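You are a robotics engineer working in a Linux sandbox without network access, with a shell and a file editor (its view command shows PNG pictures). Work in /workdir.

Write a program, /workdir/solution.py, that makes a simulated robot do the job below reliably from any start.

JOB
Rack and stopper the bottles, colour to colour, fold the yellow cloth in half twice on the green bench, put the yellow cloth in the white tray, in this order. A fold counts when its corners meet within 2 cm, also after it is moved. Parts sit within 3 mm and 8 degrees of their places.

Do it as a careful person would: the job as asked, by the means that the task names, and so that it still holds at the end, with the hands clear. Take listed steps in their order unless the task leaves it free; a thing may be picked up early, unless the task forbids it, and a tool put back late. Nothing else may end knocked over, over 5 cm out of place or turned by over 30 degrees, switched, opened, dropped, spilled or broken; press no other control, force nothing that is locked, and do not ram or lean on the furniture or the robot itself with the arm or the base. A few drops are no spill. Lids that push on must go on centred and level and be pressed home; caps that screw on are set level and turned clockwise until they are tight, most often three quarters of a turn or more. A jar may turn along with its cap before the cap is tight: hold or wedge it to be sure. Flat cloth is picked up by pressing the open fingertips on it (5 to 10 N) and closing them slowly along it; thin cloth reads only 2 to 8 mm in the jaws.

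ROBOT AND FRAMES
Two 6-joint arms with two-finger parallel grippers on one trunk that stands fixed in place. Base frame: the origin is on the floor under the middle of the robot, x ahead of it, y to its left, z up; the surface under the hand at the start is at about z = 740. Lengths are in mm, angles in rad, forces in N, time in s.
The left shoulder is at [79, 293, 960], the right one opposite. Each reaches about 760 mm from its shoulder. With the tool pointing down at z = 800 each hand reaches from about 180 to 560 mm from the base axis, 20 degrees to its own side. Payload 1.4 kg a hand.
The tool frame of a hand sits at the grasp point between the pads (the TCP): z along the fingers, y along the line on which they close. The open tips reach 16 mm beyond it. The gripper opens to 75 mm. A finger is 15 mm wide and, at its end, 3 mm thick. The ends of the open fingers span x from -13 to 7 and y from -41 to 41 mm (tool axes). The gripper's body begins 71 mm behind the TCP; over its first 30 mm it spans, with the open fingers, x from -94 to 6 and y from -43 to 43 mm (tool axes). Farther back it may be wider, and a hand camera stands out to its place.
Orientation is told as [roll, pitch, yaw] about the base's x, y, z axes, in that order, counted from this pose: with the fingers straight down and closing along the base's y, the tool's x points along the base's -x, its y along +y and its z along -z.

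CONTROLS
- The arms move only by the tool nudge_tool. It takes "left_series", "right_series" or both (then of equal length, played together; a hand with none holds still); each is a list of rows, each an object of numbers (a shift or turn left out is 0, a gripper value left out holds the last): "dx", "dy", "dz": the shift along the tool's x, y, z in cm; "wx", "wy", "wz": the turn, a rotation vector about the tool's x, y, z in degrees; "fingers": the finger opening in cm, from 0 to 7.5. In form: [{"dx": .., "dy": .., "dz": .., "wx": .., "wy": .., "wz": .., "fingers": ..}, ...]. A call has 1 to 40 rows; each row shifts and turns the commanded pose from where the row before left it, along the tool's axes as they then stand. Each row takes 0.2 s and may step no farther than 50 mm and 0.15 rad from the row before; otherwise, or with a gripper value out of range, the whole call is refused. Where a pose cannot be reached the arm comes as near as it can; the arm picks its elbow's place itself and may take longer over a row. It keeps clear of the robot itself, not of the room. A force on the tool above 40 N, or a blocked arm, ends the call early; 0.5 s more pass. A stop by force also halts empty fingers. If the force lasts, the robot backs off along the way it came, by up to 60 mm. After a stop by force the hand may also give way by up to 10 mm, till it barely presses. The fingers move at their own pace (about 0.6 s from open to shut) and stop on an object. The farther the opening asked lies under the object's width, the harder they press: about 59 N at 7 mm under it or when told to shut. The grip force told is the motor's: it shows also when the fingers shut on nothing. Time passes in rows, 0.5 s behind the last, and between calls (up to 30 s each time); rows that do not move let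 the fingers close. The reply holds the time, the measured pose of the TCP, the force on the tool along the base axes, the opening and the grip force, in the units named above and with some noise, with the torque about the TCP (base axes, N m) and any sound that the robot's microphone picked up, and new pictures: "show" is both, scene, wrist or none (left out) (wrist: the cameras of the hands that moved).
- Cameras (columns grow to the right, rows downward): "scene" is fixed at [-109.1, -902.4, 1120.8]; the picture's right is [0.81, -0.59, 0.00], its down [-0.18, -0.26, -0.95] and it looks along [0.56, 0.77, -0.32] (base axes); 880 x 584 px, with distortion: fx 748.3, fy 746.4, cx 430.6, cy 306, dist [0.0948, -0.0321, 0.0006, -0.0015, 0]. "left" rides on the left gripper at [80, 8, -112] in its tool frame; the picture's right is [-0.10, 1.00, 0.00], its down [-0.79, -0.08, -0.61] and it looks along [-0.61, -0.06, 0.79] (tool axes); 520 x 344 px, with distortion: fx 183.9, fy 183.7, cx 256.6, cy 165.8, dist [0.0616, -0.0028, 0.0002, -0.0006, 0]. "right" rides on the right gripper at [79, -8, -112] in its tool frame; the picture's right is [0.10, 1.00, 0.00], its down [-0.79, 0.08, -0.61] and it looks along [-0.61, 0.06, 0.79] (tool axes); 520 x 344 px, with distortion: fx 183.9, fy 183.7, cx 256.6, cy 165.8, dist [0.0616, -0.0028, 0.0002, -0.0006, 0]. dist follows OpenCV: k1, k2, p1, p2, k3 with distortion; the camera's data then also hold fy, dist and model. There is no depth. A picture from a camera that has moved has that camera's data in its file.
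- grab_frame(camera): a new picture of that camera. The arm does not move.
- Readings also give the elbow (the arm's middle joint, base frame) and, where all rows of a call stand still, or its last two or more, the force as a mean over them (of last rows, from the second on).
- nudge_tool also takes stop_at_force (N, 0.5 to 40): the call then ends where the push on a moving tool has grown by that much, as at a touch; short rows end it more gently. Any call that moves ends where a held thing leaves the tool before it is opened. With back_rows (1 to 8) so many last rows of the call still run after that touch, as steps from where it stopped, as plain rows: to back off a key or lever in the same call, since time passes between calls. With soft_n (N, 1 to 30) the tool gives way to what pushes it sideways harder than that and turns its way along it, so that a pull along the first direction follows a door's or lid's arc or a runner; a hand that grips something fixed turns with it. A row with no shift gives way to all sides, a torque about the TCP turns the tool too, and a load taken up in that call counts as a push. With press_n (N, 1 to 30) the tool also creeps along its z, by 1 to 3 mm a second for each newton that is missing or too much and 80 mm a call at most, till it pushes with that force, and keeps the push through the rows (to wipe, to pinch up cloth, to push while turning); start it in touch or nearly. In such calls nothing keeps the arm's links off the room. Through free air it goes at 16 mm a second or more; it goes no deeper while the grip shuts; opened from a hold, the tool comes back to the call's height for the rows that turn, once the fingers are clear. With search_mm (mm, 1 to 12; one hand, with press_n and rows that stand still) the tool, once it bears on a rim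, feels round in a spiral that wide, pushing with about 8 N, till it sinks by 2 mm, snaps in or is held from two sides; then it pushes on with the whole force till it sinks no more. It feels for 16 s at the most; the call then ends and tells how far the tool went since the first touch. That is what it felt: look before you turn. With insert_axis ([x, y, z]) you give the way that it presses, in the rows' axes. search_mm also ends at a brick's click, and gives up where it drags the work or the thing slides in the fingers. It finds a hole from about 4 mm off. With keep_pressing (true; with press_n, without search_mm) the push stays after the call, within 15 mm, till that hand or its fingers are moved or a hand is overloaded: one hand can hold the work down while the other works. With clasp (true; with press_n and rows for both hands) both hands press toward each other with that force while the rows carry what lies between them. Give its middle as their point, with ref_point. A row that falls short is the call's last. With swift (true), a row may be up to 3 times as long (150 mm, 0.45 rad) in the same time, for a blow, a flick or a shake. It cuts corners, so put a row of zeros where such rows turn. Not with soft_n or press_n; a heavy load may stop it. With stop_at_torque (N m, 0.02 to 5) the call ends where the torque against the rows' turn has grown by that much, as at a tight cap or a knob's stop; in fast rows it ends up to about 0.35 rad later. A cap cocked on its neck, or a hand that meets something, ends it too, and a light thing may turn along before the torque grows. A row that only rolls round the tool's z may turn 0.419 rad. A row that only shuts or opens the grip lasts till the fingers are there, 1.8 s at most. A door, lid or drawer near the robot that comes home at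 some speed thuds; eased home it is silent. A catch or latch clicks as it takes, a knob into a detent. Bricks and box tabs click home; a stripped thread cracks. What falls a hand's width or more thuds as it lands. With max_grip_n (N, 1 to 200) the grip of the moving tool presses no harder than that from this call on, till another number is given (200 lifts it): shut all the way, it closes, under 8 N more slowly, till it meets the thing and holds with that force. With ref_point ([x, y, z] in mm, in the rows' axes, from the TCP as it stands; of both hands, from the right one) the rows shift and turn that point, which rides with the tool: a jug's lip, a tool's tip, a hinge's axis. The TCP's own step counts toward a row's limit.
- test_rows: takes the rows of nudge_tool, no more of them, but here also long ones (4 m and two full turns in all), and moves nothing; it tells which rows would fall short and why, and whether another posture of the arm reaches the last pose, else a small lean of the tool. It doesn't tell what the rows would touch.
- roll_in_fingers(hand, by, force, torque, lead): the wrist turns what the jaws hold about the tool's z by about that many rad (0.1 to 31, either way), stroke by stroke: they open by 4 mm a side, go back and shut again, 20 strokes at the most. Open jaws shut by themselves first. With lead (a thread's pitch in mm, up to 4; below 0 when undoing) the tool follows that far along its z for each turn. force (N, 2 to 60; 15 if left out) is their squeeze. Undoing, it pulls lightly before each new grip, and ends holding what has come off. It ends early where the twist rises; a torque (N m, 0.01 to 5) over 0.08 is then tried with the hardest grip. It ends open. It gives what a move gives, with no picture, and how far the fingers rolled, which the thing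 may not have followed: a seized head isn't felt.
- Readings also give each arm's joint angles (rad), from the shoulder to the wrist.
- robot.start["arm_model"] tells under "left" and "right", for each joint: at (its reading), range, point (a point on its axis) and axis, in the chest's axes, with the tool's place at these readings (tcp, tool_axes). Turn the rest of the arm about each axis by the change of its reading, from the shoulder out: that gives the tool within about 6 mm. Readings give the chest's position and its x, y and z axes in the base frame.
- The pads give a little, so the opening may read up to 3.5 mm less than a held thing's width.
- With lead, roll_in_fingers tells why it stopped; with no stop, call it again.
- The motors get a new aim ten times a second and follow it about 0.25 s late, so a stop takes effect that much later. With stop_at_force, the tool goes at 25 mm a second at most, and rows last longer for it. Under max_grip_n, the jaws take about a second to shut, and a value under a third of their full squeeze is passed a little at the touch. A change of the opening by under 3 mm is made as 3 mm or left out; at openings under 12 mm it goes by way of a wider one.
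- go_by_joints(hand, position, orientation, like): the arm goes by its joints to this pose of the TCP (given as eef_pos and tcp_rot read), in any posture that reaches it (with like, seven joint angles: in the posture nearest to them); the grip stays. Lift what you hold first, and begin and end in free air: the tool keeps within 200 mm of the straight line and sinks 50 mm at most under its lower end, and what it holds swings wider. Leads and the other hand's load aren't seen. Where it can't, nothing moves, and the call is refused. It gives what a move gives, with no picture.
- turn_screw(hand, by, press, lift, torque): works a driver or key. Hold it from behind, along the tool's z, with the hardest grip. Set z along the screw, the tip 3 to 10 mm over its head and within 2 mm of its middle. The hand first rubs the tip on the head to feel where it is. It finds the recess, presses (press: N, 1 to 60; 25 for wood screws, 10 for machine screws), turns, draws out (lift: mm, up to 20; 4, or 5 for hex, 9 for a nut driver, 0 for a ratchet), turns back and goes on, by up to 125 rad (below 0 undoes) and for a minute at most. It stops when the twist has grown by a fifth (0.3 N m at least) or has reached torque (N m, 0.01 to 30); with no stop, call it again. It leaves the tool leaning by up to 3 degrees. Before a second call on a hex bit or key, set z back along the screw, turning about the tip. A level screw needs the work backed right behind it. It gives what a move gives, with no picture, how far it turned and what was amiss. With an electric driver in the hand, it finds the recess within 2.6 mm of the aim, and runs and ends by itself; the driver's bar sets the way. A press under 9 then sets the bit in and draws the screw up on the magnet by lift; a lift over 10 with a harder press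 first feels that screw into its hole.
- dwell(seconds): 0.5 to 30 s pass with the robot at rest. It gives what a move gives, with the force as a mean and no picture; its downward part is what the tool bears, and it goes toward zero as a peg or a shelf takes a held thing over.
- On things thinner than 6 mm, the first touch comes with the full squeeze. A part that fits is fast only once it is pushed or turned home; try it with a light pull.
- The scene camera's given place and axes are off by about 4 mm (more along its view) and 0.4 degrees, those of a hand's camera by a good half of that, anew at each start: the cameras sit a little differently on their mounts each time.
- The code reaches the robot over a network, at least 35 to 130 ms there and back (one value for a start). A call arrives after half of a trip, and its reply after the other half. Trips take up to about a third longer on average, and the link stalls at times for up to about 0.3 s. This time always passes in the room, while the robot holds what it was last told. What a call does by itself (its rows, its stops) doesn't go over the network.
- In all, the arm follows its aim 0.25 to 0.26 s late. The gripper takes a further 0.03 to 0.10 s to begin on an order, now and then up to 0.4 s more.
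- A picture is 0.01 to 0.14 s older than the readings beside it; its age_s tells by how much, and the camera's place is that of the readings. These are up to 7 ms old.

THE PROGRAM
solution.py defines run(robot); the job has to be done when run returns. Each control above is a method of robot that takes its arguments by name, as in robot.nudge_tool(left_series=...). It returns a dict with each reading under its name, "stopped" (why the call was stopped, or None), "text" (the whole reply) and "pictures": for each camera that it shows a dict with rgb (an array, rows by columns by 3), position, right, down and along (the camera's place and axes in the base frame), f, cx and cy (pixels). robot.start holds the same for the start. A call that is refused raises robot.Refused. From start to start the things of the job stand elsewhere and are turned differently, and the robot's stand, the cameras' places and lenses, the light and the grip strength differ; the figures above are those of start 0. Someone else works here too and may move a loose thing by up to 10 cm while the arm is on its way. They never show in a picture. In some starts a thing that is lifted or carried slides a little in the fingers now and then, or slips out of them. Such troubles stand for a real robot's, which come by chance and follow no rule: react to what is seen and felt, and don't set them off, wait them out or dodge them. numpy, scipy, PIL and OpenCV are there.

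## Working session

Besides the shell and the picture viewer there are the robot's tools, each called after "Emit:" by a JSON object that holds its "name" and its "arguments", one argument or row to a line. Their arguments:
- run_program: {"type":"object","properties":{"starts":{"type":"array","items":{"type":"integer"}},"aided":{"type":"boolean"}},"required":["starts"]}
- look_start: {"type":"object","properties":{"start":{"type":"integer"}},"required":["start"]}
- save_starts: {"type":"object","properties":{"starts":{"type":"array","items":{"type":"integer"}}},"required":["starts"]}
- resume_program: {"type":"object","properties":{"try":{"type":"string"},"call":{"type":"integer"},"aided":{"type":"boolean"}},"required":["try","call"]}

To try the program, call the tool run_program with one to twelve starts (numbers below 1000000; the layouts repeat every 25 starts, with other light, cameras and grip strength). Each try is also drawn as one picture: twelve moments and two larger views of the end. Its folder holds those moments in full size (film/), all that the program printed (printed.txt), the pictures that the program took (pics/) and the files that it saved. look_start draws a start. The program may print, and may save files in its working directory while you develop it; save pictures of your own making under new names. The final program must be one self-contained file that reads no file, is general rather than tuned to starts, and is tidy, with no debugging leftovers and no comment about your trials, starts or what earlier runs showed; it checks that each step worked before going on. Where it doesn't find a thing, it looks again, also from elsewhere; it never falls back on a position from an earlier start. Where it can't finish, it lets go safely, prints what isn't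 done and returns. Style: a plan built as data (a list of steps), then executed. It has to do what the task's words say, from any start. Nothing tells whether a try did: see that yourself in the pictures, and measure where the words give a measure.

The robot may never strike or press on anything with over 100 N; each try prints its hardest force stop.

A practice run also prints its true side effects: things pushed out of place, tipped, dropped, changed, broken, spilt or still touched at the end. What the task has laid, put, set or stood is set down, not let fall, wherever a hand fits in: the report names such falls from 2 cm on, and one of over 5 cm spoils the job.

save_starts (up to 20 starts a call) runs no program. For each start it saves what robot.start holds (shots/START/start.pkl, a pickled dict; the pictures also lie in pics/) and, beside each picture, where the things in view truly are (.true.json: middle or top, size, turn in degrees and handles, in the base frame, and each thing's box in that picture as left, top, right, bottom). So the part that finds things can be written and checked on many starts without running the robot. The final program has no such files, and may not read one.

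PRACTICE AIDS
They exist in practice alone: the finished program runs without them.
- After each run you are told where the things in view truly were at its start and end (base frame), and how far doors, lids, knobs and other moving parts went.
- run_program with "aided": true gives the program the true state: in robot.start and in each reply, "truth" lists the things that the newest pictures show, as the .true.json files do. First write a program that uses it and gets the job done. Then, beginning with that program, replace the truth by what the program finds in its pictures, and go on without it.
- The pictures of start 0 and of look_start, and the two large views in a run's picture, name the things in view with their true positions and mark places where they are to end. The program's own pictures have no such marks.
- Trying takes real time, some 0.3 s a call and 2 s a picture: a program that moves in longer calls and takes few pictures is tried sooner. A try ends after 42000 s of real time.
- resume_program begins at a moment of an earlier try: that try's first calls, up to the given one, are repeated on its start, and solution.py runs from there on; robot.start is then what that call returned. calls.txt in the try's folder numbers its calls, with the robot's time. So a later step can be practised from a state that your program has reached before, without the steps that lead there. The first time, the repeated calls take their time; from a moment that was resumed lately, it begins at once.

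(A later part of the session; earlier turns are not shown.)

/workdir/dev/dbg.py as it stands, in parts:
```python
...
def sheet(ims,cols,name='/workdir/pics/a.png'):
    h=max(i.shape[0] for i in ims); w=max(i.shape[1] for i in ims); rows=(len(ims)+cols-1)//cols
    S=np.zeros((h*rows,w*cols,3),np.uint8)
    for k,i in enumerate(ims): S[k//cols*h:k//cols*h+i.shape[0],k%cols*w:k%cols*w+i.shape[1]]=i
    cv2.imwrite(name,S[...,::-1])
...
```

```bash
cd /workdir/dev; cat m5_bottles.py hooks.py; cat m.sh s.sh r.sh p.sh
```

```text
# ---------------------------------------------------------------- bottles and stoppers

CAMERA_PLACE, CAMERA_RADIUS = np.array([80.0, 0.0, -112.0]), 24.0
PAD = np.array([0.0, 0.0, 9.0])
SEATS = {"bottle": "ring", "stopper": "bottle"}


class Handling(NamedTuple):
    """How a kind of part is held, carried and seated; heights are those over its foot, or of its foot."""
    grasp_height: float
    width: float
    squeeze: float
    carry_height: float
    depth: float
    pushes: tuple


HANDLING = {"bottle": Handling(29.0, 2 * BOTTLE_RADIUS, 30, BENCH + 64, RING_TOP - RING_FLOOR, (5,)),
            "stopper": Handling(25.0, 2 * HEAD_RADIUS, 55, BENCH + 112, HEAD_LOW, (20, 28))}


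def survey(cell, wanted):
    """Look over the bench from one place after another until the wanted things are found."""
    arm = cell.left
    stations = [(400, 260), (460, 200), (460, 340), (390, 400), (390, 120), (470, 130), (330, 200), (430, 30)]
    cell.rise(arm, BENCH + 170)
    for thing in wanted:
        thing.sightings = 0
    for _ in range(2):
        for x, y in stations:
            cell.move(arm, pose([x, y, BENCH + 185], aim(22, arm.heading_to([x, y]))), fingers=None if arm.load else 75)
            cell.look(arm)
            if all(thing.sightings >= 2 for thing in wanted):
                return
        missing = [thing for thing in wanted if not thing.sightings]
        if not missing:
            return
        for thing in missing:
            thing.known = False
    raise Trouble("cannot find the " + ", ".join(thing.name for thing in missing))


def parts(world):
    return [thing for thing in world.things.values() if thing.kind != "tray"]


def find_parts(cell):
    cell.park(cell.left, cell.right)
    survey(cell, parts(cell.world))


def clearance(world, tool, width, spared):
    """How far the camera, its stalk and the fingers stay from the standing things."""
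    balls = [(CAMERA_PLACE, CAMERA_RADIUS), ((45, 0, -112), 12), ((10, 0, -100), 12)]
    for side in (-1, 1):
        balls += [((0, side * (width / 2 + 2), 10), 6), ((-8, side * (width / 2 + 4), -12), 12),
                  ((-8, side * (width / 2 + 10), -42), 15), ((-35, side * (width / 2 + 5), -45), 15)]
    centres, radii = apply(tool, [ball[0] for ball in balls]), np.array([ball[1] for ball in balls])
    least = 100.0
    for thing in world.things.values():
        if thing.known and not thing.held and thing not in spared:
            for radius, top in thing.SOLIDS[thing.kind]:
                across = np.linalg.norm((centres - thing.foot)[:, :2], axis=1) - radius
                above = centres[:, 2] - thing.foot[2] - top
                least = min(least, np.min(np.hypot(np.maximum(across, 0), np.maximum(above, 0)) - radii))
    return least


def best_hold(cell, arm, thing, opening):
    """Tool axes to take a standing thing: in reach, clear of the rest, and steep."""
    spot, choices = thing.foot + UP * HANDLING[thing.kind].grasp_height, []
    for swing in (0, -15, 15, -30, 30, -45, 45, -60, 60):
        for tilt in range(5, 50, 5):
            axes = aim(tilt, arm.heading_to(spot) + swing)
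            tool = pose(spot - axes @ PAD, axes)
            free = clearance(cell.world, tool, opening, [thing, thing.seat])
            choices.append((tilt + 0.2 * abs(swing) + 3 * max(0, 14 - free), tool))
    for _, tool in sorted(choices, key=lambda choice: choice[0]):
        if min(arm.room(tool), arm.room(shifted(tool, UP * 75))) > 12:
            return tool[:3, :3]
    raise Trouble(f"the {thing.name} is out of reach")


def home_in(cell, arm, goal_for, point, tolerance, landings=10):
    """Land on a goal and look, aiming off by the last miss each time; yields whenever the point is close."""
    aimed, misses = shifted(goal_for(), UP * 2), 0
    for landing in range(landings):
        posture = arm.joints_for(aimed)[0]
        cell.land(arm, aimed)
        cell.look(arm)
        miss = apply(goal_for(), point) - apply(arm.pose, point)
        print("RESULT miss", landing, miss.round(1), rel(arm))
        offset = apply(arm.truly(posture), point) + (0.6 if landing else 0.8) * miss - apply(goal_for(), point)
        if np.linalg.norm(miss * [1, 1, 0.4]) < tolerance * (1 + 0.12 * misses):
            misses = 0
            yield
        else:
            misses += 1
        aimed = shifted(goal_for(), offset)


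def fits(arm, thing):
    """Whether the fingers' opening is that of a good hold on the thing."""
    return -4 < arm.width - HANDLING[thing.kind].width < 0.8


def take(cell, thing):
    """Take a standing bottle or stopper between the pads."""
    arm, handling = cell.left, HANDLING[thing.kind]
    opening, hover = handling.width + 22, max(BENCH + 140, thing.foot[2] + 90)

    def grasp(rise=0.0):
        return pose(thing.foot + UP * (handling.grasp_height + rise) - axes @ PAD, axes)

    for _ in range(5):
        axes, aimed = best_hold(cell, arm, thing, opening), thing.foot
        cell.rise(arm, hover)
        back = unit(axes[:, 0] * [1, 1, 0]) * 25
        cell.move(arm, shifted(grasp(), back + UP * (hover - grasp()[2, 3])), fingers=opening)
        cell.look(arm)
        if not thing.seen:
            survey(cell, [thing])
        elif np.linalg.norm(thing.foot - aimed) < 8:
            aimed = thing.foot
            cell.move(arm, grasp(55 if thing.kind == "bottle" else 35), step=20)
            cell.look(arm)
            if thing.seen and np.linalg.norm(thing.foot - aimed) < 4:
                break
    else:
        raise Trouble(f"cannot get over the {thing.name}")

    def goal():
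        if np.linalg.norm(thing.foot - aimed) > 9:
            raise Trouble(f"the {thing.name} has moved")
        return grasp()

    for _ in home_in(cell, arm, goal, PAD, 1.7):
        if thing.seen:
            break
    else:
        raise Trouble(f"cannot set the fingers round the {thing.name}")
    cell.grip([arm], 0, rows=5, max_grip_n=handling.squeeze)
    if not fits(arm, thing):
        raise Trouble(f"the fingers read {arm.width:.0f} mm on the {thing.name}")
    frame = inverse(arm.pose) @ thing.frame
    frame[1, 3] -= apply(frame, UP * handling.grasp_height)[1]
    arm.load, thing.held = Load(thing, frame), True
    cell.look(arm)


def upright_at(arm, foot, heading):
    """The tool's pose that puts the held thing upright with its foot here."""
    if not fits(arm, arm.load.thing):
        raise Trouble(f"the {arm.load.thing.name} slipped")
    axis = arm.load.frame[:3, 2]
    axes = aim(np.degrees(np.arctan2(-axis[0], -axis[2])), heading)
    axes = turn(np.cross(axes @ axis, UP)) @ axes
    return pose(foot - axes @ arm.load.frame[:3, 3], axes)


def held_foot(arm):
    return apply(arm.pose, arm.load.frame[:3, 3])


def mouth_of(seat):
    return seat.foot + UP * (RING_TOP if seat.kind == "ring" else BOTTLE_TOP)


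def carry_to(cell, seat):
    """Lift the held thing and bring it over its seat, wherever that has got to."""
    arm = cell.left
    height = HANDLING[arm.load.thing.kind].carry_height
    cell.move(arm, shifted(arm.pose, UP * 16), step=6)
    cell.rise(arm, arm.pose[2, 3] + height - held_foot(arm)[2], step=20)
    for _ in range(4):
        aimed = np.r_[seat.foot[:2], height]
        over = upright_at(arm, aimed, arm.heading_to(aimed))
        side = np.clip((held_foot(arm) - aimed) * [1, 0, 0], -55, 55)
        cell.move(arm, shifted(over, side), over, step=22)
        cell.look(arm)
        if not (seat.seen or seat.seat and seat.seat.seen):
            survey(cell, [seat])
        elif np.linalg.norm((seat.foot - aimed)[:2]) < 10:
            return
    raise Trouble(f"cannot get over the {seat.name}")


def lower_into(cell, seat):
    """Line the held thing up by sight and lower it; where it meets the rim, feel farther or nearer."""
    arm, load = cell.left, cell.left.load
    heading, offsets = arm.heading_to(seat.foot), [0, 0, 1.5, -1.5, 0, 3, -3, 4.5, -4.5]

    def goal():
        return upright_at(arm, mouth_of(seat) + np.r_[offsets[0] * toward(heading), 3], heading)

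    def sunk():
        return mouth_of(seat)[2] - held_foot(arm)[2]

    for _ in home_in(cell, arm, goal, load.frame[:3, 3], 0.9, 26):
        cell.move(arm, shifted(arm.pose, UP * (sunk() - 11)), step=3, free=False)
        if load.thing.kind == "stopper":
            cell.push([arm], 11)
        cell.look(arm)
        print("RESULT sunk", sunk(), (mouth_of(seat) - held_foot(arm)).round(1), rel(arm), arm.force)
        if sunk() > 3 and fits(arm, load.thing):
            return
        # The camera tells distance poorly; the rim's height tells it better.
        sight = unit(apply(load.frame, UP * load.thing.LEVEL[load.thing.kind]) - CAMERA_PLACE)
        load.frame[:3, 3] += sight * np.clip(0.7 * sunk() / min(arm.pose[2, :3] @ sight, -0.4), -2.5, 2.5)
        cell.push([arm], 0)
        cell.move(arm, shifted(arm.pose, UP * 8), step=4)
        offsets.append(offsets.pop(0))
    raise Trouble(f"the {load.thing.name} does not go in")


def release(cell, foot, height_spread):
    """Open the fingers and draw them clear of the thing, which now stands here."""
    arm, thing = cell.left, cell.left.load.thing
    if arm.push:
        cell.push([arm], 0)
    cell.steady(arm)
    cell.grip([arm], HANDLING[thing.kind].width + 16, rows=3)
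    arm.load, thing.held = None, False
    cell.world.put(thing, foot, 1.0, height_spread)
    cell.move(arm, shifted(arm.pose, UP * 10), step=5)
    cell.look(arm)
    cell.rise(arm, BENCH + 150, step=20)


def press_home(cell, seat, extra=0):
    """Push the held thing to the bottom of its seat and let it go."""
    arm, thing = cell.left, cell.left.load.thing
    handling = HANDLING[thing.kind]
    home = mouth_of(seat) - UP * handling.depth
    if thing.kind == "bottle":
        cell.move(arm, shifted(arm.pose, UP * (home[2] - 3 - held_foot(arm)[2])), step=4, free=False)
    for force in handling.pushes:
        cell.push([arm], force + extra)
    short = max(held_foot(arm)[2] - home[2], 0)
    print("RESULT short", short, rel(arm), arm.force)
    if thing.kind == "bottle" and short > 6:
        raise Trouble(f"the {thing.name} sticks in its ring")
    thing.seat, seat.guest = seat, thing
    release(cell, home + UP * (thing.kind == "stopper") * short, 2.0 if thing.kind == "stopper" else 0.3)


def standing_out(thing):
    """How far a seated thing stands over the bottom of its seat."""
    return thing.foot[2] - mouth_of(thing.seat)[2] + HANDLING[thing.kind].depth


def fit(cell, name):
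    """Put a bottle in the ring, or a stopper in the bottle, of its colour."""
    thing = cell.world[name]
    seat = cell.world[f"{thing.colour} {SEATS[thing.kind]}"]
    if not (thing.known and seat.known):
        survey(cell, [thing, seat])
    if thing.seat is None:
        take(cell, thing)
        carry_to(cell, seat)
        lower_into(cell, seat)
        press_home(cell, seat)
    if thing.kind == "stopper" and standing_out(thing) > 2.2:
        take(cell, thing)
        press_home(cell, seat, extra=3)


def check_fit(cell, name):
    """The thing must be seen standing in its seat."""
    arm, thing = cell.left, cell.world[name]
    for back, aside in ((0, 0), (20, -25), (0, 25)):
        if not thing.seen:
            spot = np.r_[thing.foot[:2] + [-back, aside], BENCH + 160]
            cell.move(arm, pose(spot, aim(15, arm.heading_to(spot))), fingers=75)
            cell.look(arm)
    print("RESULT released", name, thing.seen, thing.foot - thing.seat.foot, rel(arm, thing))
    if not thing.seen or np.linalg.norm((thing.foot - thing.seat.foot)[:2]) > 6:
        cell.world.unseat(thing)
        raise Trouble(f"the {thing.name} is not in its place")
    if standing_out(thing) > 4:
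        raise Trouble(f"the {thing.name} is not pressed home")


def set_down(cell):
    """Stand the held thing on the bench in front of the rack."""
    arm, world = cell.left, cell.world
    height = max(held_foot(arm)[2], HANDLING[arm.load.thing.kind].carry_height)
    spot = np.r_[world["blue ring"].foot[:2] - [90, 0], BENCH]
    heading = arm.heading_to(spot)
    cell.rise(arm, arm.pose[2, 3] + height - held_foot(arm)[2], step=12)
    cell.move(arm, upright_at(arm, np.r_[spot[:2], height], heading), upright_at(arm, spot + UP * 12, heading), step=20)
    cell.move(arm, upright_at(arm, spot - UP * 4, heading), step=4, free=False)
    release(cell, np.r_[held_foot(arm)[:2], BENCH], 0.3)


# ---- development only
import pickle, time, copy, sys, traceback, json
np.set_printoptions(suppress=True, linewidth=220, precision=1)
LOG = []; T0 = time.time()
def _caller():
    f = sys._getframe(2); names = []
    while f and len(names) < 5:
        n = f.f_code.co_name
        if n not in ('send', 'glide', '_send', '<listcomp>', 'run', 'main', '_observe') and not n.startswith('_'): names.append('%s:%d' % (n, f.f_lineno) if names else n)
        if n == 'run': break
        f = f.f_back
    return '<'.join(names[:3])
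PAR = globals().get('PAR', {}); TRUE = {}; VERBOSE = [True]
def truth_list(r):
    t = r.get('truth') or []
    if isinstance(t, dict): t = [x for v in t.values() for x in (v if isinstance(v, list) else [v])]
    return [x for x in t if isinstance(x, dict) and 'name' in x]
def true_corners():
    t = TRUE['cloth']; return np.array(t['own_corners'], float)
def spread():
    if 'cloth' not in TRUE: return ''
    C = true_corners(); return 'at %s rel %s FAR %.0f' % (C[3].astype(int), str((C - C[3])[:3].astype(int).tolist()).replace(' ', ''), max(np.linalg.norm(a - b) for a in C for b in C))
def rel(arm, thing=None):
    thing = thing or (arm.load and arm.load.thing)
    if not thing or 'bottle rack' not in TRUE: return ''
    t = TRUE.get(thing.colour + (' density bottle' if thing.kind == 'bottle' else ' stopper'))
    if t is None: return ''
    if thing.kind == 'bottle':
        r = TRUE['bottle rack']; a = np.radians(r['yaw'] + 90); k = ['black', 'blue', 'red'].index(thing.colour) - 1
        to = np.array(r['centre']) + turn([0, 0, a]) @ [5, 72 * k, 13]
    else: to = np.array(TRUE[thing.colour + ' density bottle']['centre']) + [0, 0, 39]
    return 'TRUE %s tilt %s' % (to - np.r_[t['centre'][:2], t['foot_top_z'][0]], t.get('tilt'))
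def snap(cell, *arms):
    cell.send({arm: [{}] for arm in arms}, show='both'); freeze(cell)
_send0 = Cell.send
NCALL = [0]
def _send(self, rows, **o):
    NCALL[0] += 1
    failed = None
    try: _send0(self, rows, **o)
    except Trouble as t: failed = t; print('TROUBLE', str(t)[:150])
    r = self.reply
    s = '#%d %.0fs %s' % (NCALL[0], r['time'], _caller())
    for a in rows:
        z = a.pose[:3, 2]
        s += ' %s%s t%.0f w%.1f F%s' % (a.side[0].upper(), a.pose[:3, 3], np.degrees(np.arccos(-z[2])), a.width, a.force.round())
        if a.load: s += ' foot%s' % held_foot(a)
    if r['stopped']: s += ' STOPPED ' + str(r['stopped'])
    extra = [l for l in r['text'].split('\n') if not l.startswith(('left_', 'right_', 'time', 'chest', 'left joints', 'right joints'))]
    print(s, ' | '.join(extra)[:300])
    for t in truth_list(r):
        old = TRUE.get(t['name']); TRUE[t['name']] = t
        if old and 'centre' in t and t['name'] != 'yellow cloth' and not any(a.load and a.load.thing.name == t['name'].replace('density ', '') for a in self.arms.values()):
            if np.linalg.norm(np.subtract(t['centre'], old['centre'])) > 2.5: print('   MOVED', t['name'], old['centre'], t['centre'], t.get('yaw'), t.get('tilt'))
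    for t in truth_list(r):
        if t['name'] == 'yellow cloth':
            TRUE['cloth'] = t
            key = 'own_corners'
            line_ = '   CLOTH %s %s' % (np.array(t[key]).round().astype(int).tolist(), {k: v for k, v in t.items() if k not in (key, 'name', 'box', 'boxes', 'seen in')} if VERBOSE[0] else '')
            if line_ != TRUE.get('last'): print(line_[:600])
            TRUE['last'] = line_; VERBOSE[0] = False; break
    LOG.append(('send', NCALL[0], {k: v for k, v in r.items() if k != 'pictures'}, {a.side: (a.pose, a.command) for a in self.arms.values()}, r.get('pictures', {}) if o.get('show') == 'both' else {}))
    freeze(self)
    if failed: raise failed
Cell.send = _send
_observe0 = World.observe
def _all(o): return dict(o.things, **{c.name: c for c in o.corners})
def _plain(o):
    return dict(extra=(o.cloth_edge, o.flat_size), state=o.state.copy(), cover=o.cover.copy(), mounted=[a.side for a in o.mounted], last={a.side: v for a, v in o.last.items()},
        things={n: {k: (v.name if isinstance(v, Thing) else copy.deepcopy(v)) for k, v in vars(t).items() if k != 'place'} for n, t in _all(o).items()},
        arms={s: dict(q=a.q, read=a.read, width=a.width, load=a.load and (a.load.thing.name, a.load.frame.copy(), a.load.cover.copy())) for s, a in o.arms.items()})
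def _observe(self, arm, picture, *a, **k):
    LOG.append(('look', NCALL[0], arm.side, picture, _plain(self), a))
    before = arm.pose; v = _observe0(self, arm, picture, *a, **k); g = gap(before, arm.pose)
    print('   seen', ''.join('X' if t.seen else '.' for t in self.things.values()), ' '.join(('%s%s' % ('*' * c.seen, (c.foot - [0, 0, BENCH]).round().astype(int))) if c.known else '-' for c in self.corners) if a and 'corner' in a[0] else '', 'corr', g[:3], np.degrees(g[3:]),
          ('load %s%s %s ax %s' % (arm.load.seen, ' SLID' * arm.load.slid, arm.load.frame[:3, 3], np.degrees((arm.pose @ arm.load.frame)[:2, 2]))) if arm.load else '')
    return v
World.observe = _observe
FROZEN = {}
def freeze(cell):
    d = _plain(cell.world)
    d['armvars'] = {s: copy.deepcopy({k: v for k, v in vars(a).items() if k not in ('error', 'load')}) for s, a in cell.arms.items()}
    d['true'] = dict(TRUE); d['n'] = NCALL[0]
    FROZEN[NCALL[0]] = d
def thaw(robot):
    import base64, zlib
    p, start = pickle.loads(zlib.decompress(base64.b64decode(SNAPSHOT)))
    class R0: pass
    r0 = R0(); r0.start = start; cell = Cell(r0); cell.robot = robot; cell.reply = robot.start; W = cell.world; arms = cell.arms
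    W.cloth_edge, W.flat_size = p['extra']
    W.state[:] = p['state']; W.cover = p['cover'].copy(); W.mounted = {arms[s] for s in p['mounted']}; W.last = {arms[s]: v for s, v in p['last'].items()}
    for n, d in p['things'].items():
        for k, v in d.items(): setattr(_all(W)[n], k, W[v] if k in ('seat', 'guest') and v else v)
    for s, a in arms.items():
        vars(a).update(p['armvars'][s]); d = p['arms'][s]
        if d['load']: a.load = Load(W[d['load'][0]], d['load'][1].copy()); a.load.cover = d['load'][2].copy()
    TRUE.update(p['true']); NCALL[0] = p['n']; LOG[0] = ('start', 0, start)
    return cell
for _name in ('glide', 'grip', 'look_both'):
    def _wrap(f):
        def _g(self, *a, **k):
            freeze(self); r = f(self, *a, **k); freeze(self); return r
        return _g
    setattr(Cell, _name, _wrap(getattr(Cell, _name)))
_carry0 = carry_out
def carry_out(cell, step):
    print('=====', step.name); return _carry0(cell, step)
def go_on(cell, first, last=None):
    for step in PLAN[first:last]:
        if not carry_out(cell, step): print('FAILED'); return
def run(robot):
    LOG.append(('start', 0, robot.start))
    try: main(robot)
    except Exception: traceback.print_exc(file=sys.stdout)
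    finally:
        pickle.dump(LOG, open('log.pkl', 'wb')); pickle.dump(FROZEN, open('frozen.pkl', 'wb')); print('real time %.0f' % (time.time() - T0))
        print('\n' * 3000)
#!/bin/bash
# m.sh "tails" "{start: dict(...), ...}"  : per-start parameters (dev only), keyed by the scene camera's place
cd /workdir/dev; python3 - "$2" > par.py <<'P'
import sys,pickle
d=eval(sys.argv[1]); T={round(float(pickle.load(open('/workdir/shots/%d/start.pkl'%n,'rb'))['pictures']['scene']['position'][0]),1):v for n,v in d.items()}
print('PAR = {}\n_run0 = run\ndef run(robot):\n    T = %r\n    if "SNAPSHOT" not in globals(): PAR.update(T[min(T, key=lambda k: abs(k - robot.start["pictures"]["scene"]["position"][0]))])\n    else: PAR.update(list(T.values())[0])\n    print("RESULT", PAR); _run0(robot)'%T)
P
./build.sh "par.py $1" $3 $4
#!/bin/bash
# short summary of runs
for r in "$@"; do for d in /workdir/runs/${r}*; do echo "-- $(basename $d) landings $(grep -c 'RESULT miss' $d/printed.txt) descents $(grep -c 'RESULT sunk' $d/printed.txt) out $(grep 'released.*stopper' $d/printed.txt | sed -E 's/.*(True|False) \[[^]]* ([0-9.]+) *\].*/\2/' | tr '\n' ' ') $(grep 'real time' $d/printed.txt)"
grep -E "^Trying|Error|^Not done|FAILED|MOVED|RESULT (${G:-half|pinch 2|quarter|scoop|end})" $d/printed.txt | sed 's/RESULT //; s/np.float64//g; s/\([0-9]\.[0-9]\)[0-9]*/\1/g; s/  */ /g' | cut -c1-${W:-150} | head -${N:-22}; done; done
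#!/bin/bash
for r in "$@"; do for d in /workdir/runs/${r}*; do echo "-- $(basename $d)"; grep -E "${G:-=====|RESULT|TROUBLE|Error|Trouble|STOPPED}" $d/printed.txt | sed 's/np.float64//g; s/\([0-9]\.[0-9]\)[0-9]*/\1/g' | cut -c1-${W:-200}; done; done
#!/bin/bash
# print the log of the last (or given) run
d=$(ls -d /workdir/runs/${1:-}* | tail -1); grep -v '^$' $d/printed.txt | cut -c1-${2:-200}
```

```bash
cd /workdir/dev; G="half|pinch 2|laid|quarter|scoop|hang|end" ./s.sh 036 | grep -v MOVED | grep -v Trying; cat raw.py; grep -m1 CLOTH ../runs/036_start9/printed.txt
```

```text
-- 036_start10 landings 32 descents 8 out 65. 65.4 65.5  real time 917
half [149.4 341.3] 1.4 at [428 110 741] rel [[9,-332,0],[13,-336,3],[3,0,2]] FAR 336
pinch 2 [[-3.1, 17.6], [-1.9, -20.6]] 2.9 10
laid at [420 -36 742] rel [[8,-9,0],[17,-20,-1],[17,-4,0]] FAR 26
quarter [149.5 175.6] -1.3 at [420 -35 741] rel [[8,-9,1],[17,-21,0],[17,-5,1]] FAR 27
scoop -0.9 3.5 15 at [425 -39 743] rel [[2,-4,-1],[11,-15,-2],[18,-9,-1]] FAR 20
hang at [ 568 -156 768] rel [[10,-8,0],[7,-13,1],[15,19,15]] FAR 36
end 359 1.0 at [ 573 -319 748] rel [[8,-4,-2],[9,-10,-3],[8,-5,1]] FAR 14
-- 036_start13 landings 41 descents 6 out 65.2 64.5 65.5  real time 955
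half [148.8 342.1] -0.4 at [425 104 741] rel [[-12,-335,0],[-5,-337,4],[2,2,2]] FAR 339
pinch 2 [[7.9, 22.1], [8.8, -25.0]] 3.5 10
laid at [452 -58 743] rel [[-6,-2,-1],[-3,-6,-2],[3,0,1]] FAR 9
quarter [151.4 172.5] -12.6 at [452 -58 742] rel [[-6,-1,0],[-3,-6,-1],[3,0,2]] FAR 9
scoop -12.5 3.2 15 at [452 -55 742] rel [[-7,-2,0],[-4,-7,-1],[3,0,2]] FAR 10
hang at [ 574 -157 766] rel [[7,0,-2],[8,-7,-2],[7,14,4]] FAR 22
Not done: put the cloth in the white tray.
-- 036_start34 landings 24 descents 6 out 64.6 64.8 65.6  real time 843
half [146.9 341.6] -0.3 at [428 155 741] rel [[-5,-336,0],[1,-339,2],[2,0,2]] FAR 339
pinch 2 [[7.4, 20.9], [8.9, -21.1]] 3.1 10
laid at [461 -10 744] rel [[-5,-1,-2],[-1,-7,-3],[3,0,1]] FAR 9
quarter [150.3 175.2] -16.8 at [461 -10 744] rel [[-5,-1,-2],[-1,-7,-3],[3,1,1]] FAR 10
scoop -15.5 3.4 10 at [462 -9 743] rel [[-6,-1,-1],[-2,-7,-2],[4,-2,2]] FAR 10
hang at [ 576 -116 774] rel [[-1,-1,-3],[-6,-12,-7],[-1,11,2]] FAR 25
end 356 1.0 at [ 587 -279 748] rel [[-4,2,-2],[-4,-1,-3],[1,4,1]] FAR 8
-- 036_start35 landings 38 descents 9 out 65.2 64.7 65.  real time 1008
half [148.1 341.8] 0.5 at [427 110 741] rel [[0,-336,0],[8,-339,3],[2,1,2]] FAR 340
pinch 2 [[7.6, 23.0], [6.1, -20.2]] 3.2 10
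laid at [465 -59 741] rel [[-11,-1,1],[-6,-6,0],[5,-1,1]] FAR 16
quarter [148. 174.1] -15.9 at [465 -59 741] rel [[-11,-1,1],[-6,-5,0],[5,0,1]] FAR 16
scoop -14.0 4.0 10 at [467 -62 741] rel [[-12,0,1],[-7,-3,0],[8,-7,1]] FAR 21
hang at [ 581 -167 775] rel [[2,-1,-1],[-10,-4,-11],[9,7,7]] FAR 28
Not done: put the cloth in the white tray.
-- 036_start7 landings 76 descents 14 out 65. 64.4 64.6  real time 1207
half [146.2 339.8] 1.9 at [420 214 741] rel [[9,-337,0],[17,-337,3],[2,1,2]] FAR 338
pinch 2 [[9.0, 25.7], [11.5, -22.6]] 2.9 10
laid at [466 41 741] rel [[-11,4,1],[0,-6,0],[3,0,2]] FAR 15
quarter [148.7 174. ] -16.6 at [466 41 742] rel [[-11,4,0],[0,-6,-1],[3,0,2]] FAR 15
scoop -15.3 4.0 10 at [467 39 741] rel [[-11,4,2],[0,-6,0],[6,-5,2]] FAR 19
hang at [557 -61 770] rel [[5,-7,-1],[8,-15,-3],[7,1,6]] FAR 18
end 308 1.0 at [ 591 -231 747] rel [[-6,1,-1],[-4,-1,-2],[4,-2,1]] FAR 11
-- 036_start9 landings 39 descents 8 out 64.6 64.7 65.1  real time 938
half [148.2 341.6] 0.5 at [429 161 741] rel [[2,-337,0],[6,-339,3],[2,0,2]] FAR 339
pinch 2 [[-1.0, 18.2], [0.0, -21.3]] 2.9 10
laid at [421 11 741] rel [[7,-16,1],[15,-27,0],[26,-11,0]] FAR 31
quarter [152.4 173.2] -2.3 at [421 11 741] rel [[6,-16,1],[15,-27,0],[25,-11,0]] FAR 31
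scoop -1.0 3.7 10 at [433 -7 744] rel [[-5,-1,-2],[4,-13,-3],[21,-10,-3]] FAR 28
hang at [560 -95 775] rel [[11,-6,-1],[3,-33,7],[14,-5,9]] FAR 34
end 361 1.0 at [ 562 -276 747] rel [[9,-4,-1],[15,-19,-2],[16,-7,-1]] FAR 24
from dbg import *
import argparse
p=argparse.ArgumentParser(); p.add_argument('calls',type=int,nargs='+'); p.add_argument('-r'); p.add_argument('-z',type=float,default=1); p.add_argument('-c',type=int,default=3); p.add_argument('-k',type=int,nargs=4); p.add_argument('-m',default='left')
a=p.parse_args(); run=glob.glob('/workdir/runs/%s*'%a.r)[0] if a.r else lastrun()
L=pickle.load(open(run+'/log.pkl','rb')); ims=[]
for n in a.calls:
  for m in a.m.split(','):
    for e in L:
        pic=e[4].get(m) if e[0]=='send' else e[3] if e[0]=='look' and e[2]==m else None
        if e[1]==n and pic is not None:
            I=np.array(pic['rgb'])
            if a.k: I=I[a.k[1]:a.k[3],a.k[0]:a.k[2]]
            I=cv2.resize(I,None,fx=a.z,fy=a.z,interpolation=cv2.INTER_CUBIC); cv2.putText(I,'%d %s'%(n,m[0]),(4,18),0,.6,(255,0,0),2); ims.append(I); break
sheet(ims,a.c)
   CLOTH [[367, -176, 741], [664, -179, 742], [662, 160, 741], [364, 156, 746]] {'centre': [514.0, -10.0, 741.0], 'corners': [[662.0, 160.0, 741.0], [364.0, 156.0, 746.0], [367.0, -176.0, 741.0], [664.0, -179.0, 742.0]], 'top_z': 752.0, 'lies_open': 1.0}
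```

```bash
cd /workdir/dev; for s in 9 13; do grep -n -A14 "RESULT pinch 2" ../runs/036_start$s/printed.txt | cut -c1-230; grep -B12 "RESULT pinch 2" ../runs/036_start$s/printed.txt | cut -c1-200; done
```

```text
506:RESULT pinch 2 [[-1.0, 18.2], [0.0, -21.3]] 2.9 10
507-#317 516s push<fold_across:1558<carry_out:1667 R[387.1 -13.3 759.9] t10 w2.8 F[-1. -2.  3.] 
508-#318 525s trace<fold_across:1559<carry_out:1667 R[387.3   2.3 893.7] t31 w2.8 F[5. 2. 1.] 
509-   CLOTH [[431, 52, 741], [440, 40, 741], [445, 52, 744], [424, 72, 741]] 
510-#319 530s trace<fold_across:1559<carry_out:1667 R[ 384.8 -155.6  767.7] t32 w2.8 F[-1.  0.  2.] 
511-   CLOTH [[428, -5, 742], [436, -16, 741], [447, 0, 741], [421, 11, 741]] 
512-RESULT laid at [421  11 741] rel [[7,-16,1],[15,-27,0],[26,-11,0]] FAR 31
513-#320 532s grip<fold_across:1561<carry_out:1667 R[ 384.  -156.2  765.7] t32 w23.6 F[-2. -0.  1.] 
514-   CLOTH [[427, -5, 742], [436, -16, 741], [446, 0, 741], [421, 12, 741]] 
515-#321 535s move<fold_across:1564<carry_out:1667 R[ 385.2 -157.5  866.1] t32 w23.6 F[-1.  1. -3.] 
516-   CLOTH [[427, -5, 742], [436, -16, 741], [446, 0, 741], [421, 11, 741]] 
517-#322 536s move<rise:1010<find_cloth:1368 R[ 383.  -157.4  909.2] t32 w23.6 F[-1.  0. -3.] 
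518-#323 538s move<find_cloth:1374<check_quartered:1418 R[ 326.  -139.2  929. ] t21 w11.7 F[ 2. -0. -2.] 
519-#324 539s look_both<look:978<find_cloth:1375 R[ 326.  -139.1  928.9] t21 w11.7 F[ 3.  0. -2.] 
520-   seen .XXXXX.XXX - *[ 442 -173    9] *[438  -7   5] *[296  11   7] corr [-0.4 -2.   0.5] [ 0.2 -0.1 -0.1] 
#309 500s look_both<press_on:1448<fold_across:1553 R[385.1 -13.  787.4] t10 w42.4 F[-1. -0.  1.] 
   seen ..X..X.... [ 283 -183    8] *[ 429 -183    4] *[428 159   2] [277 158   8] corr [-0.  -0.4 -0.4] [-0.1 -0.1  0.1] 
#310 501s move_both<press_on:1450<fold_across:1553 R[386.7 -12.7 767. ] t10 w42.4 F[0. 1. 2.] 
#311 503s move_both<press_on:1451<fold_across:1553 R[386.4 -12.7 759.8] t10 w42.4 F[-2. -0.  4.] 
#312 504s push<press_on:1452<fold_across:1553 R[386.1 -13.2 759.1] t10 w42.4 F[ 0.  0. 10.] 
#313 505s look_both<press_on:1455<fold_across:1553 R[386.2 -13.2 758.9] t10 w42.4 F[0. 1. 9.] 
   seen .......... [ 283 -183    8] *[ 429 -183    4] *[428 160   2] [277 158   8] corr [0.1 0.3 0.3] [ 0. -0.  0.] 
#314 506s push<press_on:1460<fold_across:1553 R[386.5 -13.1 759.2] t10 w42.4 F[ 0.  2. 10.] 
#315 514s shut_on_cloth<pinch:1487<fold_across:1555 R[386.9 -13.5 759.2] t10 w2.9 F[ 1.  1. 10.] 
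   CLOTH [[430, -160, 741], [435, -161, 744], [432, 140, 743], [430, 140, 741]] 
#316 514s look_both<look:978<fold_across:1556 R[386.9 -13.6 759.2] t10 w2.9 F[ 1.  2. 10.] 
   seen .......... - *[ 428 -165    4] *[428 138   2] - corr [ 0. -0.  0.] [ 0.  0. -0.] 
RESULT pinch 2 [[-1.0, 18.2], [0.0, -21.3]] 2.9 10
496:RESULT pinch 2 [[7.9, 22.1], [8.8, -25.0]] 3.5 10
497-#311 514s push<fold_across:1558<carry_out:1667 R[381.  -64.5 759.8] t9 w3.5 F[1. 1. 3.] 
498-#312 522s trace<fold_across:1559<carry_out:1667 R[379.3 -49.6 895. ] t31 w3.4 F[ 2.  1. -1.] 
499-   CLOTH [[446, -20, 741], [448, -27, 741], [454, -21, 746], [451, -20, 742]] 
500-#313 528s trace<fold_across:1559<carry_out:1667 R[ 381.3 -209.   765.8] t32 w3.4 F[-2.  1.  2.] 
501-   CLOTH [[446, -60, 742], [449, -64, 741], [455, -58, 744], [452, -58, 743]] 
502-RESULT laid at [452 -58 743] rel [[-6,-2,-1],[-3,-6,-2],[3,0,1]] FAR 9
503-#314 529s grip<fold_across:1561<carry_out:1667 R[ 381.2 -208.9  764.7] t32 w24.5 F[-0.  0.  1.] 
504-   CLOTH [[446, -59, 742], [449, -64, 741], [455, -58, 744], [452, -58, 742]] 
505-#315 532s move<fold_across:1564<carry_out:1667 R[ 383.1 -208.6  861.8] t32 w24.4 F[ 1.  1. -2.] 
506-#316 534s move<rise:1010<find_cloth:1368 R[ 382.9 -208.7  909.8] t32 w24.4 F[ 1.  0. -3.] 
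507-#317 536s move<find_cloth:1374<check_quartered:1418 R[ 325.2 -173.1  932.9] t21 w12.5 F[ 2. -0. -1.] 
508-#318 537s look_both<look:978<find_cloth:1375 R[ 325.2 -173.2  933. ] t21 w12.5 F[ 3.  1. -0.] 
509-   seen .XX.XX.XXX - *[ 426 -227    9] *[457 -60   5] *[317 -22   7] corr [ 0.7 -0.5 -0.4] [ 0.1  0.1 -0.1] 
510-#319 538s move<find_cloth:1374<check_quartered:1418 R[ 283.8 -120.2  932.7] t22 w12.5 F[2. 1. 1.] 
   seen ..X..X.... [ 276 -234   10] *[ 423 -237    5] *[427 105   3] [276 107   7] corr [-0.3  0.  -0.3] [-0.  -0.1  0. ] 
#304 499s move_both<press_on:1450<fold_across:1553 R[379.  -67.9 762.1] t9 w42.4 F[-3. -1.  3.] 
#305 500s move_both<press_on:1451<fold_across:1553 R[380.6 -66.8 758.8] t10 w42.4 F[-4. -2.  4.] 
   CLOTH [[413, -231, 741], [420, -233, 745], [427, 106, 743], [425, 105, 741]] 
#306 502s push<press_on:1452<fold_across:1553 R[379.8 -66.8 758.5] t9 w42.4 F[-2. -1. 10.] 
#307 503s look_both<press_on:1455<fold_across:1553 R[380.1 -66.9 758.4] t9 w42.4 F[-2. -1. 10.] 
   seen .......... [ 276 -234   10] *[ 423 -237    5] *[427 105   3] [276 107   7] corr [-0.  -0.3  0.4] [ 0.1 -0.  -0.1] 
#308 504s push<press_on:1460<fold_across:1553 R[379.7 -66.8 758.8] t9 w42.4 F[-1. -2. 10.] 
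#309 511s shut_on_cloth<pinch:1487<fold_across:1555 R[380.5 -65.4 759.1] t9 w3.5 F[-0.  0. 10.] 
   CLOTH [[421, -211, 741], [428, -210, 746], [436, 82, 743], [434, 82, 741]] 
#310 512s look_both<look:978<fold_across:1556 R[380.5 -65.4 759.1] t9 w3.5 F[ 0. -0. 10.] 
   seen .......... - *[ 431 -215    5] *[436  80   3] - corr [ 0. -0. -0.] [ 0.  0. -0.] 
RESULT pinch 2 [[7.9, 22.1], [8.8, -25.0]] 3.5 10
```

```bash
cd /workdir/dev; cat > two.py <<'E'
from dbg import *
import sys,re
# two.py RUN "pattern" offset starts... : wrist pictures of the look that precedes a RESULT line
run,pat=sys.argv[1:3]; ims=[]; z=float(os.environ.get('Z',1)); k=eval(os.environ.get('K','None'))
for s in sys.argv[3:]:
    d=glob.glob('/workdir/runs/%s_start%s'%(run,s))[0]; n=0
    for l in open(d+'/printed.txt'):
        if l.startswith('#') and 'look_both' in l: n=int(l[1:].split()[0])
        if pat in l: break
    for e in pickle.load(open(d+'/log.pkl','rb')):
        if e[0]=='look' and e[1]==n:
            I=np.array(e[3]['rgb'])
            if k: I=I[k[1]:k[3],k[0]:k[2]]
            I=cv2.resize(I,None,fx=z,fy=z,interpolation=cv2.INTER_CUBIC); cv2.putText(I,'s%s #%d'%(s,n),(4,18),0,.6,(255,0,0),2); ims.append(I)
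sheet(ims,int(os.environ.get('C',3)))
E
grep -n "import" dbg.py; sed -i 's/^import sys,re/import sys,re,os/' two.py; python3 two.py 036 "RESULT pinch 2" 9 10 7 13 34 35
```

```text
1:import sys,pickle,glob,os,time,json
```

View /workdir/pics/a.png

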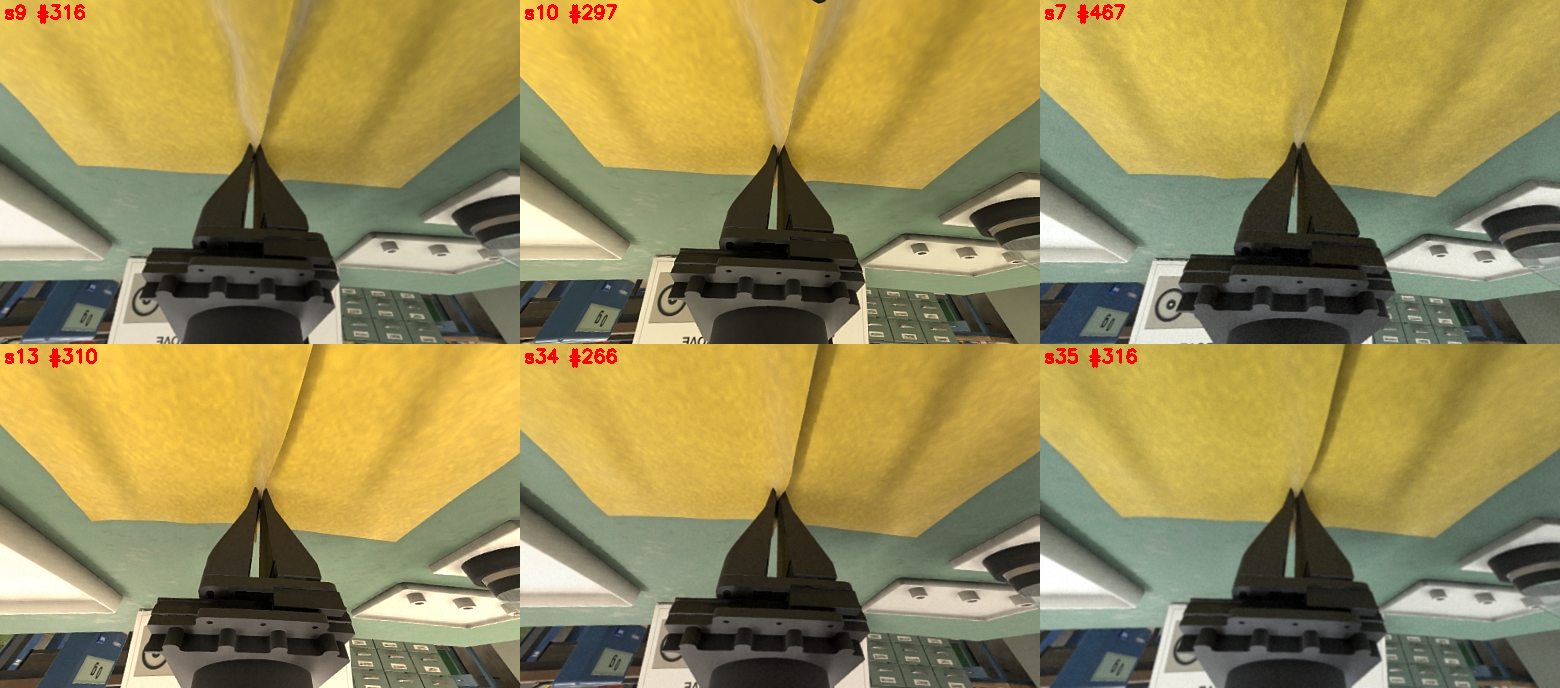

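```bash
cd /workdir/dev; G="pinch 1" ./r.sh 036 | grep -v '^--'; for s in 7 13 34 35 10; do grep -A8 "RESULT pinch 2" ../runs/036_start$s/printed.txt | grep -E "^#" | sed -E 's/.* (w[0-9.]+) .*/\1/' | tr '\n' ' '; echo; done; G="PAR|{|pinch 2|laid|end" ./r.sh 033 | cut -c1-150
```

```text
RESULT pinch 1 [[17.6, -4.0], [-17.4, 1.0], [-19.2, 2.8], [16.1, 1.9]] 2.1 2.1
RESULT pinch 1 [[18.3, -3.1], [-15.8, 0.1], [-17.0, 1.8], [18.8, 3.7]] 2.0 2.0
RESULT pinch 1 [[17.4, -3.8], [-18.9, -1.0], [-18.0, 0.7], [17.6, 3.8]] 2.4 1.9
RESULT pinch 1 [[19.0, -3.2], [-11.7, 2.1], [-18.6, 4.2], [16.9, 2.7]] 2.2 2.2
RESULT pinch 1 [[16.9, -2.9], [-16.6, 0.2], [-16.6, 0.6], [18.2, 3.0]] 2.2 1.9
RESULT pinch 1 [[16.9, -3.7], [-18.0, -0.9], [-16.9, 0.7], [17.4, 3.2]] 2.3 2.1
w2.9 w2.6 w2.6 w23.7 
w3.5 w3.4 w3.4 w24.5 
w3.1 w3.1 w3.1 w24.1 
w3.1 w3.0 w3.0 w24.0 
w2.9 w2.9 w2.9 w23.8 
-- 033_start0
RESULT {'hem': 56}
   CLOTH [[367, -326, 741], [664, -329, 742], [662, 10, 741], [364, 6, 746]] {'centre': [514.0, -160.0, 741.0], 'corners': [[662.0, 10.0, 741.0], [364
RESULT pinch 2 [[4.0, 23.3], [3.2, -21.1]] 2.7 10
RESULT laid at [ 462 -160  743] rel [[-3,-2,-1],[0,-5,-2],[4,1,1]] FAR 8
RESULT end at [ 589 -444  747] rel [[-3,5,0],[-8,12,-2],[5,1,2]] FAR 17
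-- 033_start1
RESULT {'hem': 38}
   CLOTH [[367, -176, 741], [664, -179, 742], [662, 160, 741], [364, 156, 746]] {'centre': [514.0, -10.0, 741.0], 'corners': [[662.0, 160.0, 741.0], [
RESULT pinch 2 [[4.9, 21.3], [7.5, -23.7]] 3.3 10
RESULT laid at [468  -5 742] rel [[-6,-2,-1],[-5,-12,-1],[2,-1,2]] FAR 13
RESULT end at [ 593 -278  748] rel [[-2,0,-2],[-6,-3,-3],[3,0,2]] FAR 11
-- 033_start2
RESULT {'hem': 22}
   CLOTH [[367, -226, 741], [664, -229, 742], [662, 110, 741], [364, 106, 746]] {'centre': [514.0, -60.0, 741.0], 'corners': [[662.0, 110.0, 741.0], [
RESULT pinch 2 [[16.0, 24.8], [16.0, -22.9]] 3.6 10
RESULT laid at [472 -50 743] rel [[5,-9,0],[10,-19,-2],[3,-3,1]] FAR 22
RESULT end at [ 590 -329  748] rel [[11,-6,-1],[9,-11,-3],[1,4,2]] FAR 18
-- 033_start3
RESULT {'hem': 56}
   CLOTH [[367, -276, 741], [664, -279, 742], [662, 60, 741], [364, 56, 746]] {'centre': [514.0, -110.0, 741.0], 'corners': [[662.0, 60.0, 741.0], [36
RESULT pinch 2 [[-0.4, 17.9], [2.3, -21.3]] 3.1 10
RESULT laid at [ 459 -112  743] rel [[-5,0,-1],[0,-4,-2],[1,4,2]] FAR 9
RESULT end at [ 570 -369  748] rel [[0,-1,-1],[-2,-2,-3],[4,0,2]] FAR 8
-- 033_start4
RESULT {'hem': 38}
   CLOTH [[367, -226, 741], [664, -229, 742], [662, 110, 741], [364, 106, 746]] {'centre': [514.0, -60.0, 741.0], 'corners': [[662.0, 110.0, 741.0], [
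RESULT pinch 2 [[8.0, 22.0], [9.3, -24.9]] 5.6 10
RESULT laid at [466 -58 742] rel [[-6,-2,0],[-4,-5,-1],[2,1,2]] FAR 9
RESULT end at [ 587 -329  747] rel [[4,-3,0],[1,-5,-2],[2,2,2]] FAR 8
-- 033_start5
RESULT {'hem': 22}
   CLOTH [[367, -126, 741], [664, -129, 742], [662, 210, 741], [364, 206, 746]] {'centre': [514.0, 40.0, 741.0], 'corners': [[662.0, 210.0, 741.0], [3
RESULT pinch 2 [[14.6, 24.9], [17.3, -23.0]] 2.4 10
RESULT laid at [469  42 744] rel [[14,-6,-1],[8,-14,-3],[24,-24,-3]] FAR 34
RESULT end at [ 581 -228  747] rel [[20,-12,0],[23,-25,-2],[37,-25,-2]] FAR 45
-- 033_start6
RESULT {'hem': 56}
   CLOTH [[367, -176, 741], [664, -179, 742], [662, 160, 741], [364, 156, 746]] {'centre': [514.0, -10.0, 741.0], 'corners': [[662.0, 160.0, 741.0], [
RESULT pinch 2 [[2.9, 20.2], [3.4, -20.3]] 5.8 10
RESULT laid at [444   5 741] rel [[-10,3,1],[-4,-9,0],[7,-5,3]] FAR 19
RESULT end at [ 574 -273  745] rel [[-7,2,1],[-4,-5,0],[7,-3,2]] FAR 15
-- 033_start7
RESULT {'hem': 38}
   CLOTH [[367, -126, 741], [664, -129, 742], [662, 210, 741], [364, 206, 746]] {'centre': [514.0, 40.0, 741.0], 'corners': [[662.0, 210.0, 741.0], [3
RESULT pinch 2 [[11.0, 21.1], [16.2, -26.8]] 3.8 10
RESULT laid at [464  40 743] rel [[-8,0,-1],[-1,-6,-2],[6,-2,1]] FAR 14
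RESULT end at [ 584 -222  747] rel [[-5,1,-1],[-1,-3,-2],[3,2,2]] FAR 9
-- 033_start8
RESULT {'hem': 22}
   CLOTH [[367, -276, 741], [664, -279, 742], [662, 60, 741], [364, 56, 746]] {'centre': [514.0, -110.0, 741.0], 'corners': [[662.0, 60.0, 741.0], [36
RESULT pinch 2 [[13.5, 23.6], [17.8, -23.4]] 2.4 10
RESULT laid at [ 446 -123  744] rel [[19,14,-1],[25,1,-3],[25,15,-1]] FAR 29
RESULT end at [ 587 -412  748] rel [[20,14,-1],[23,5,-3],[26,14,-1]] FAR 30
```

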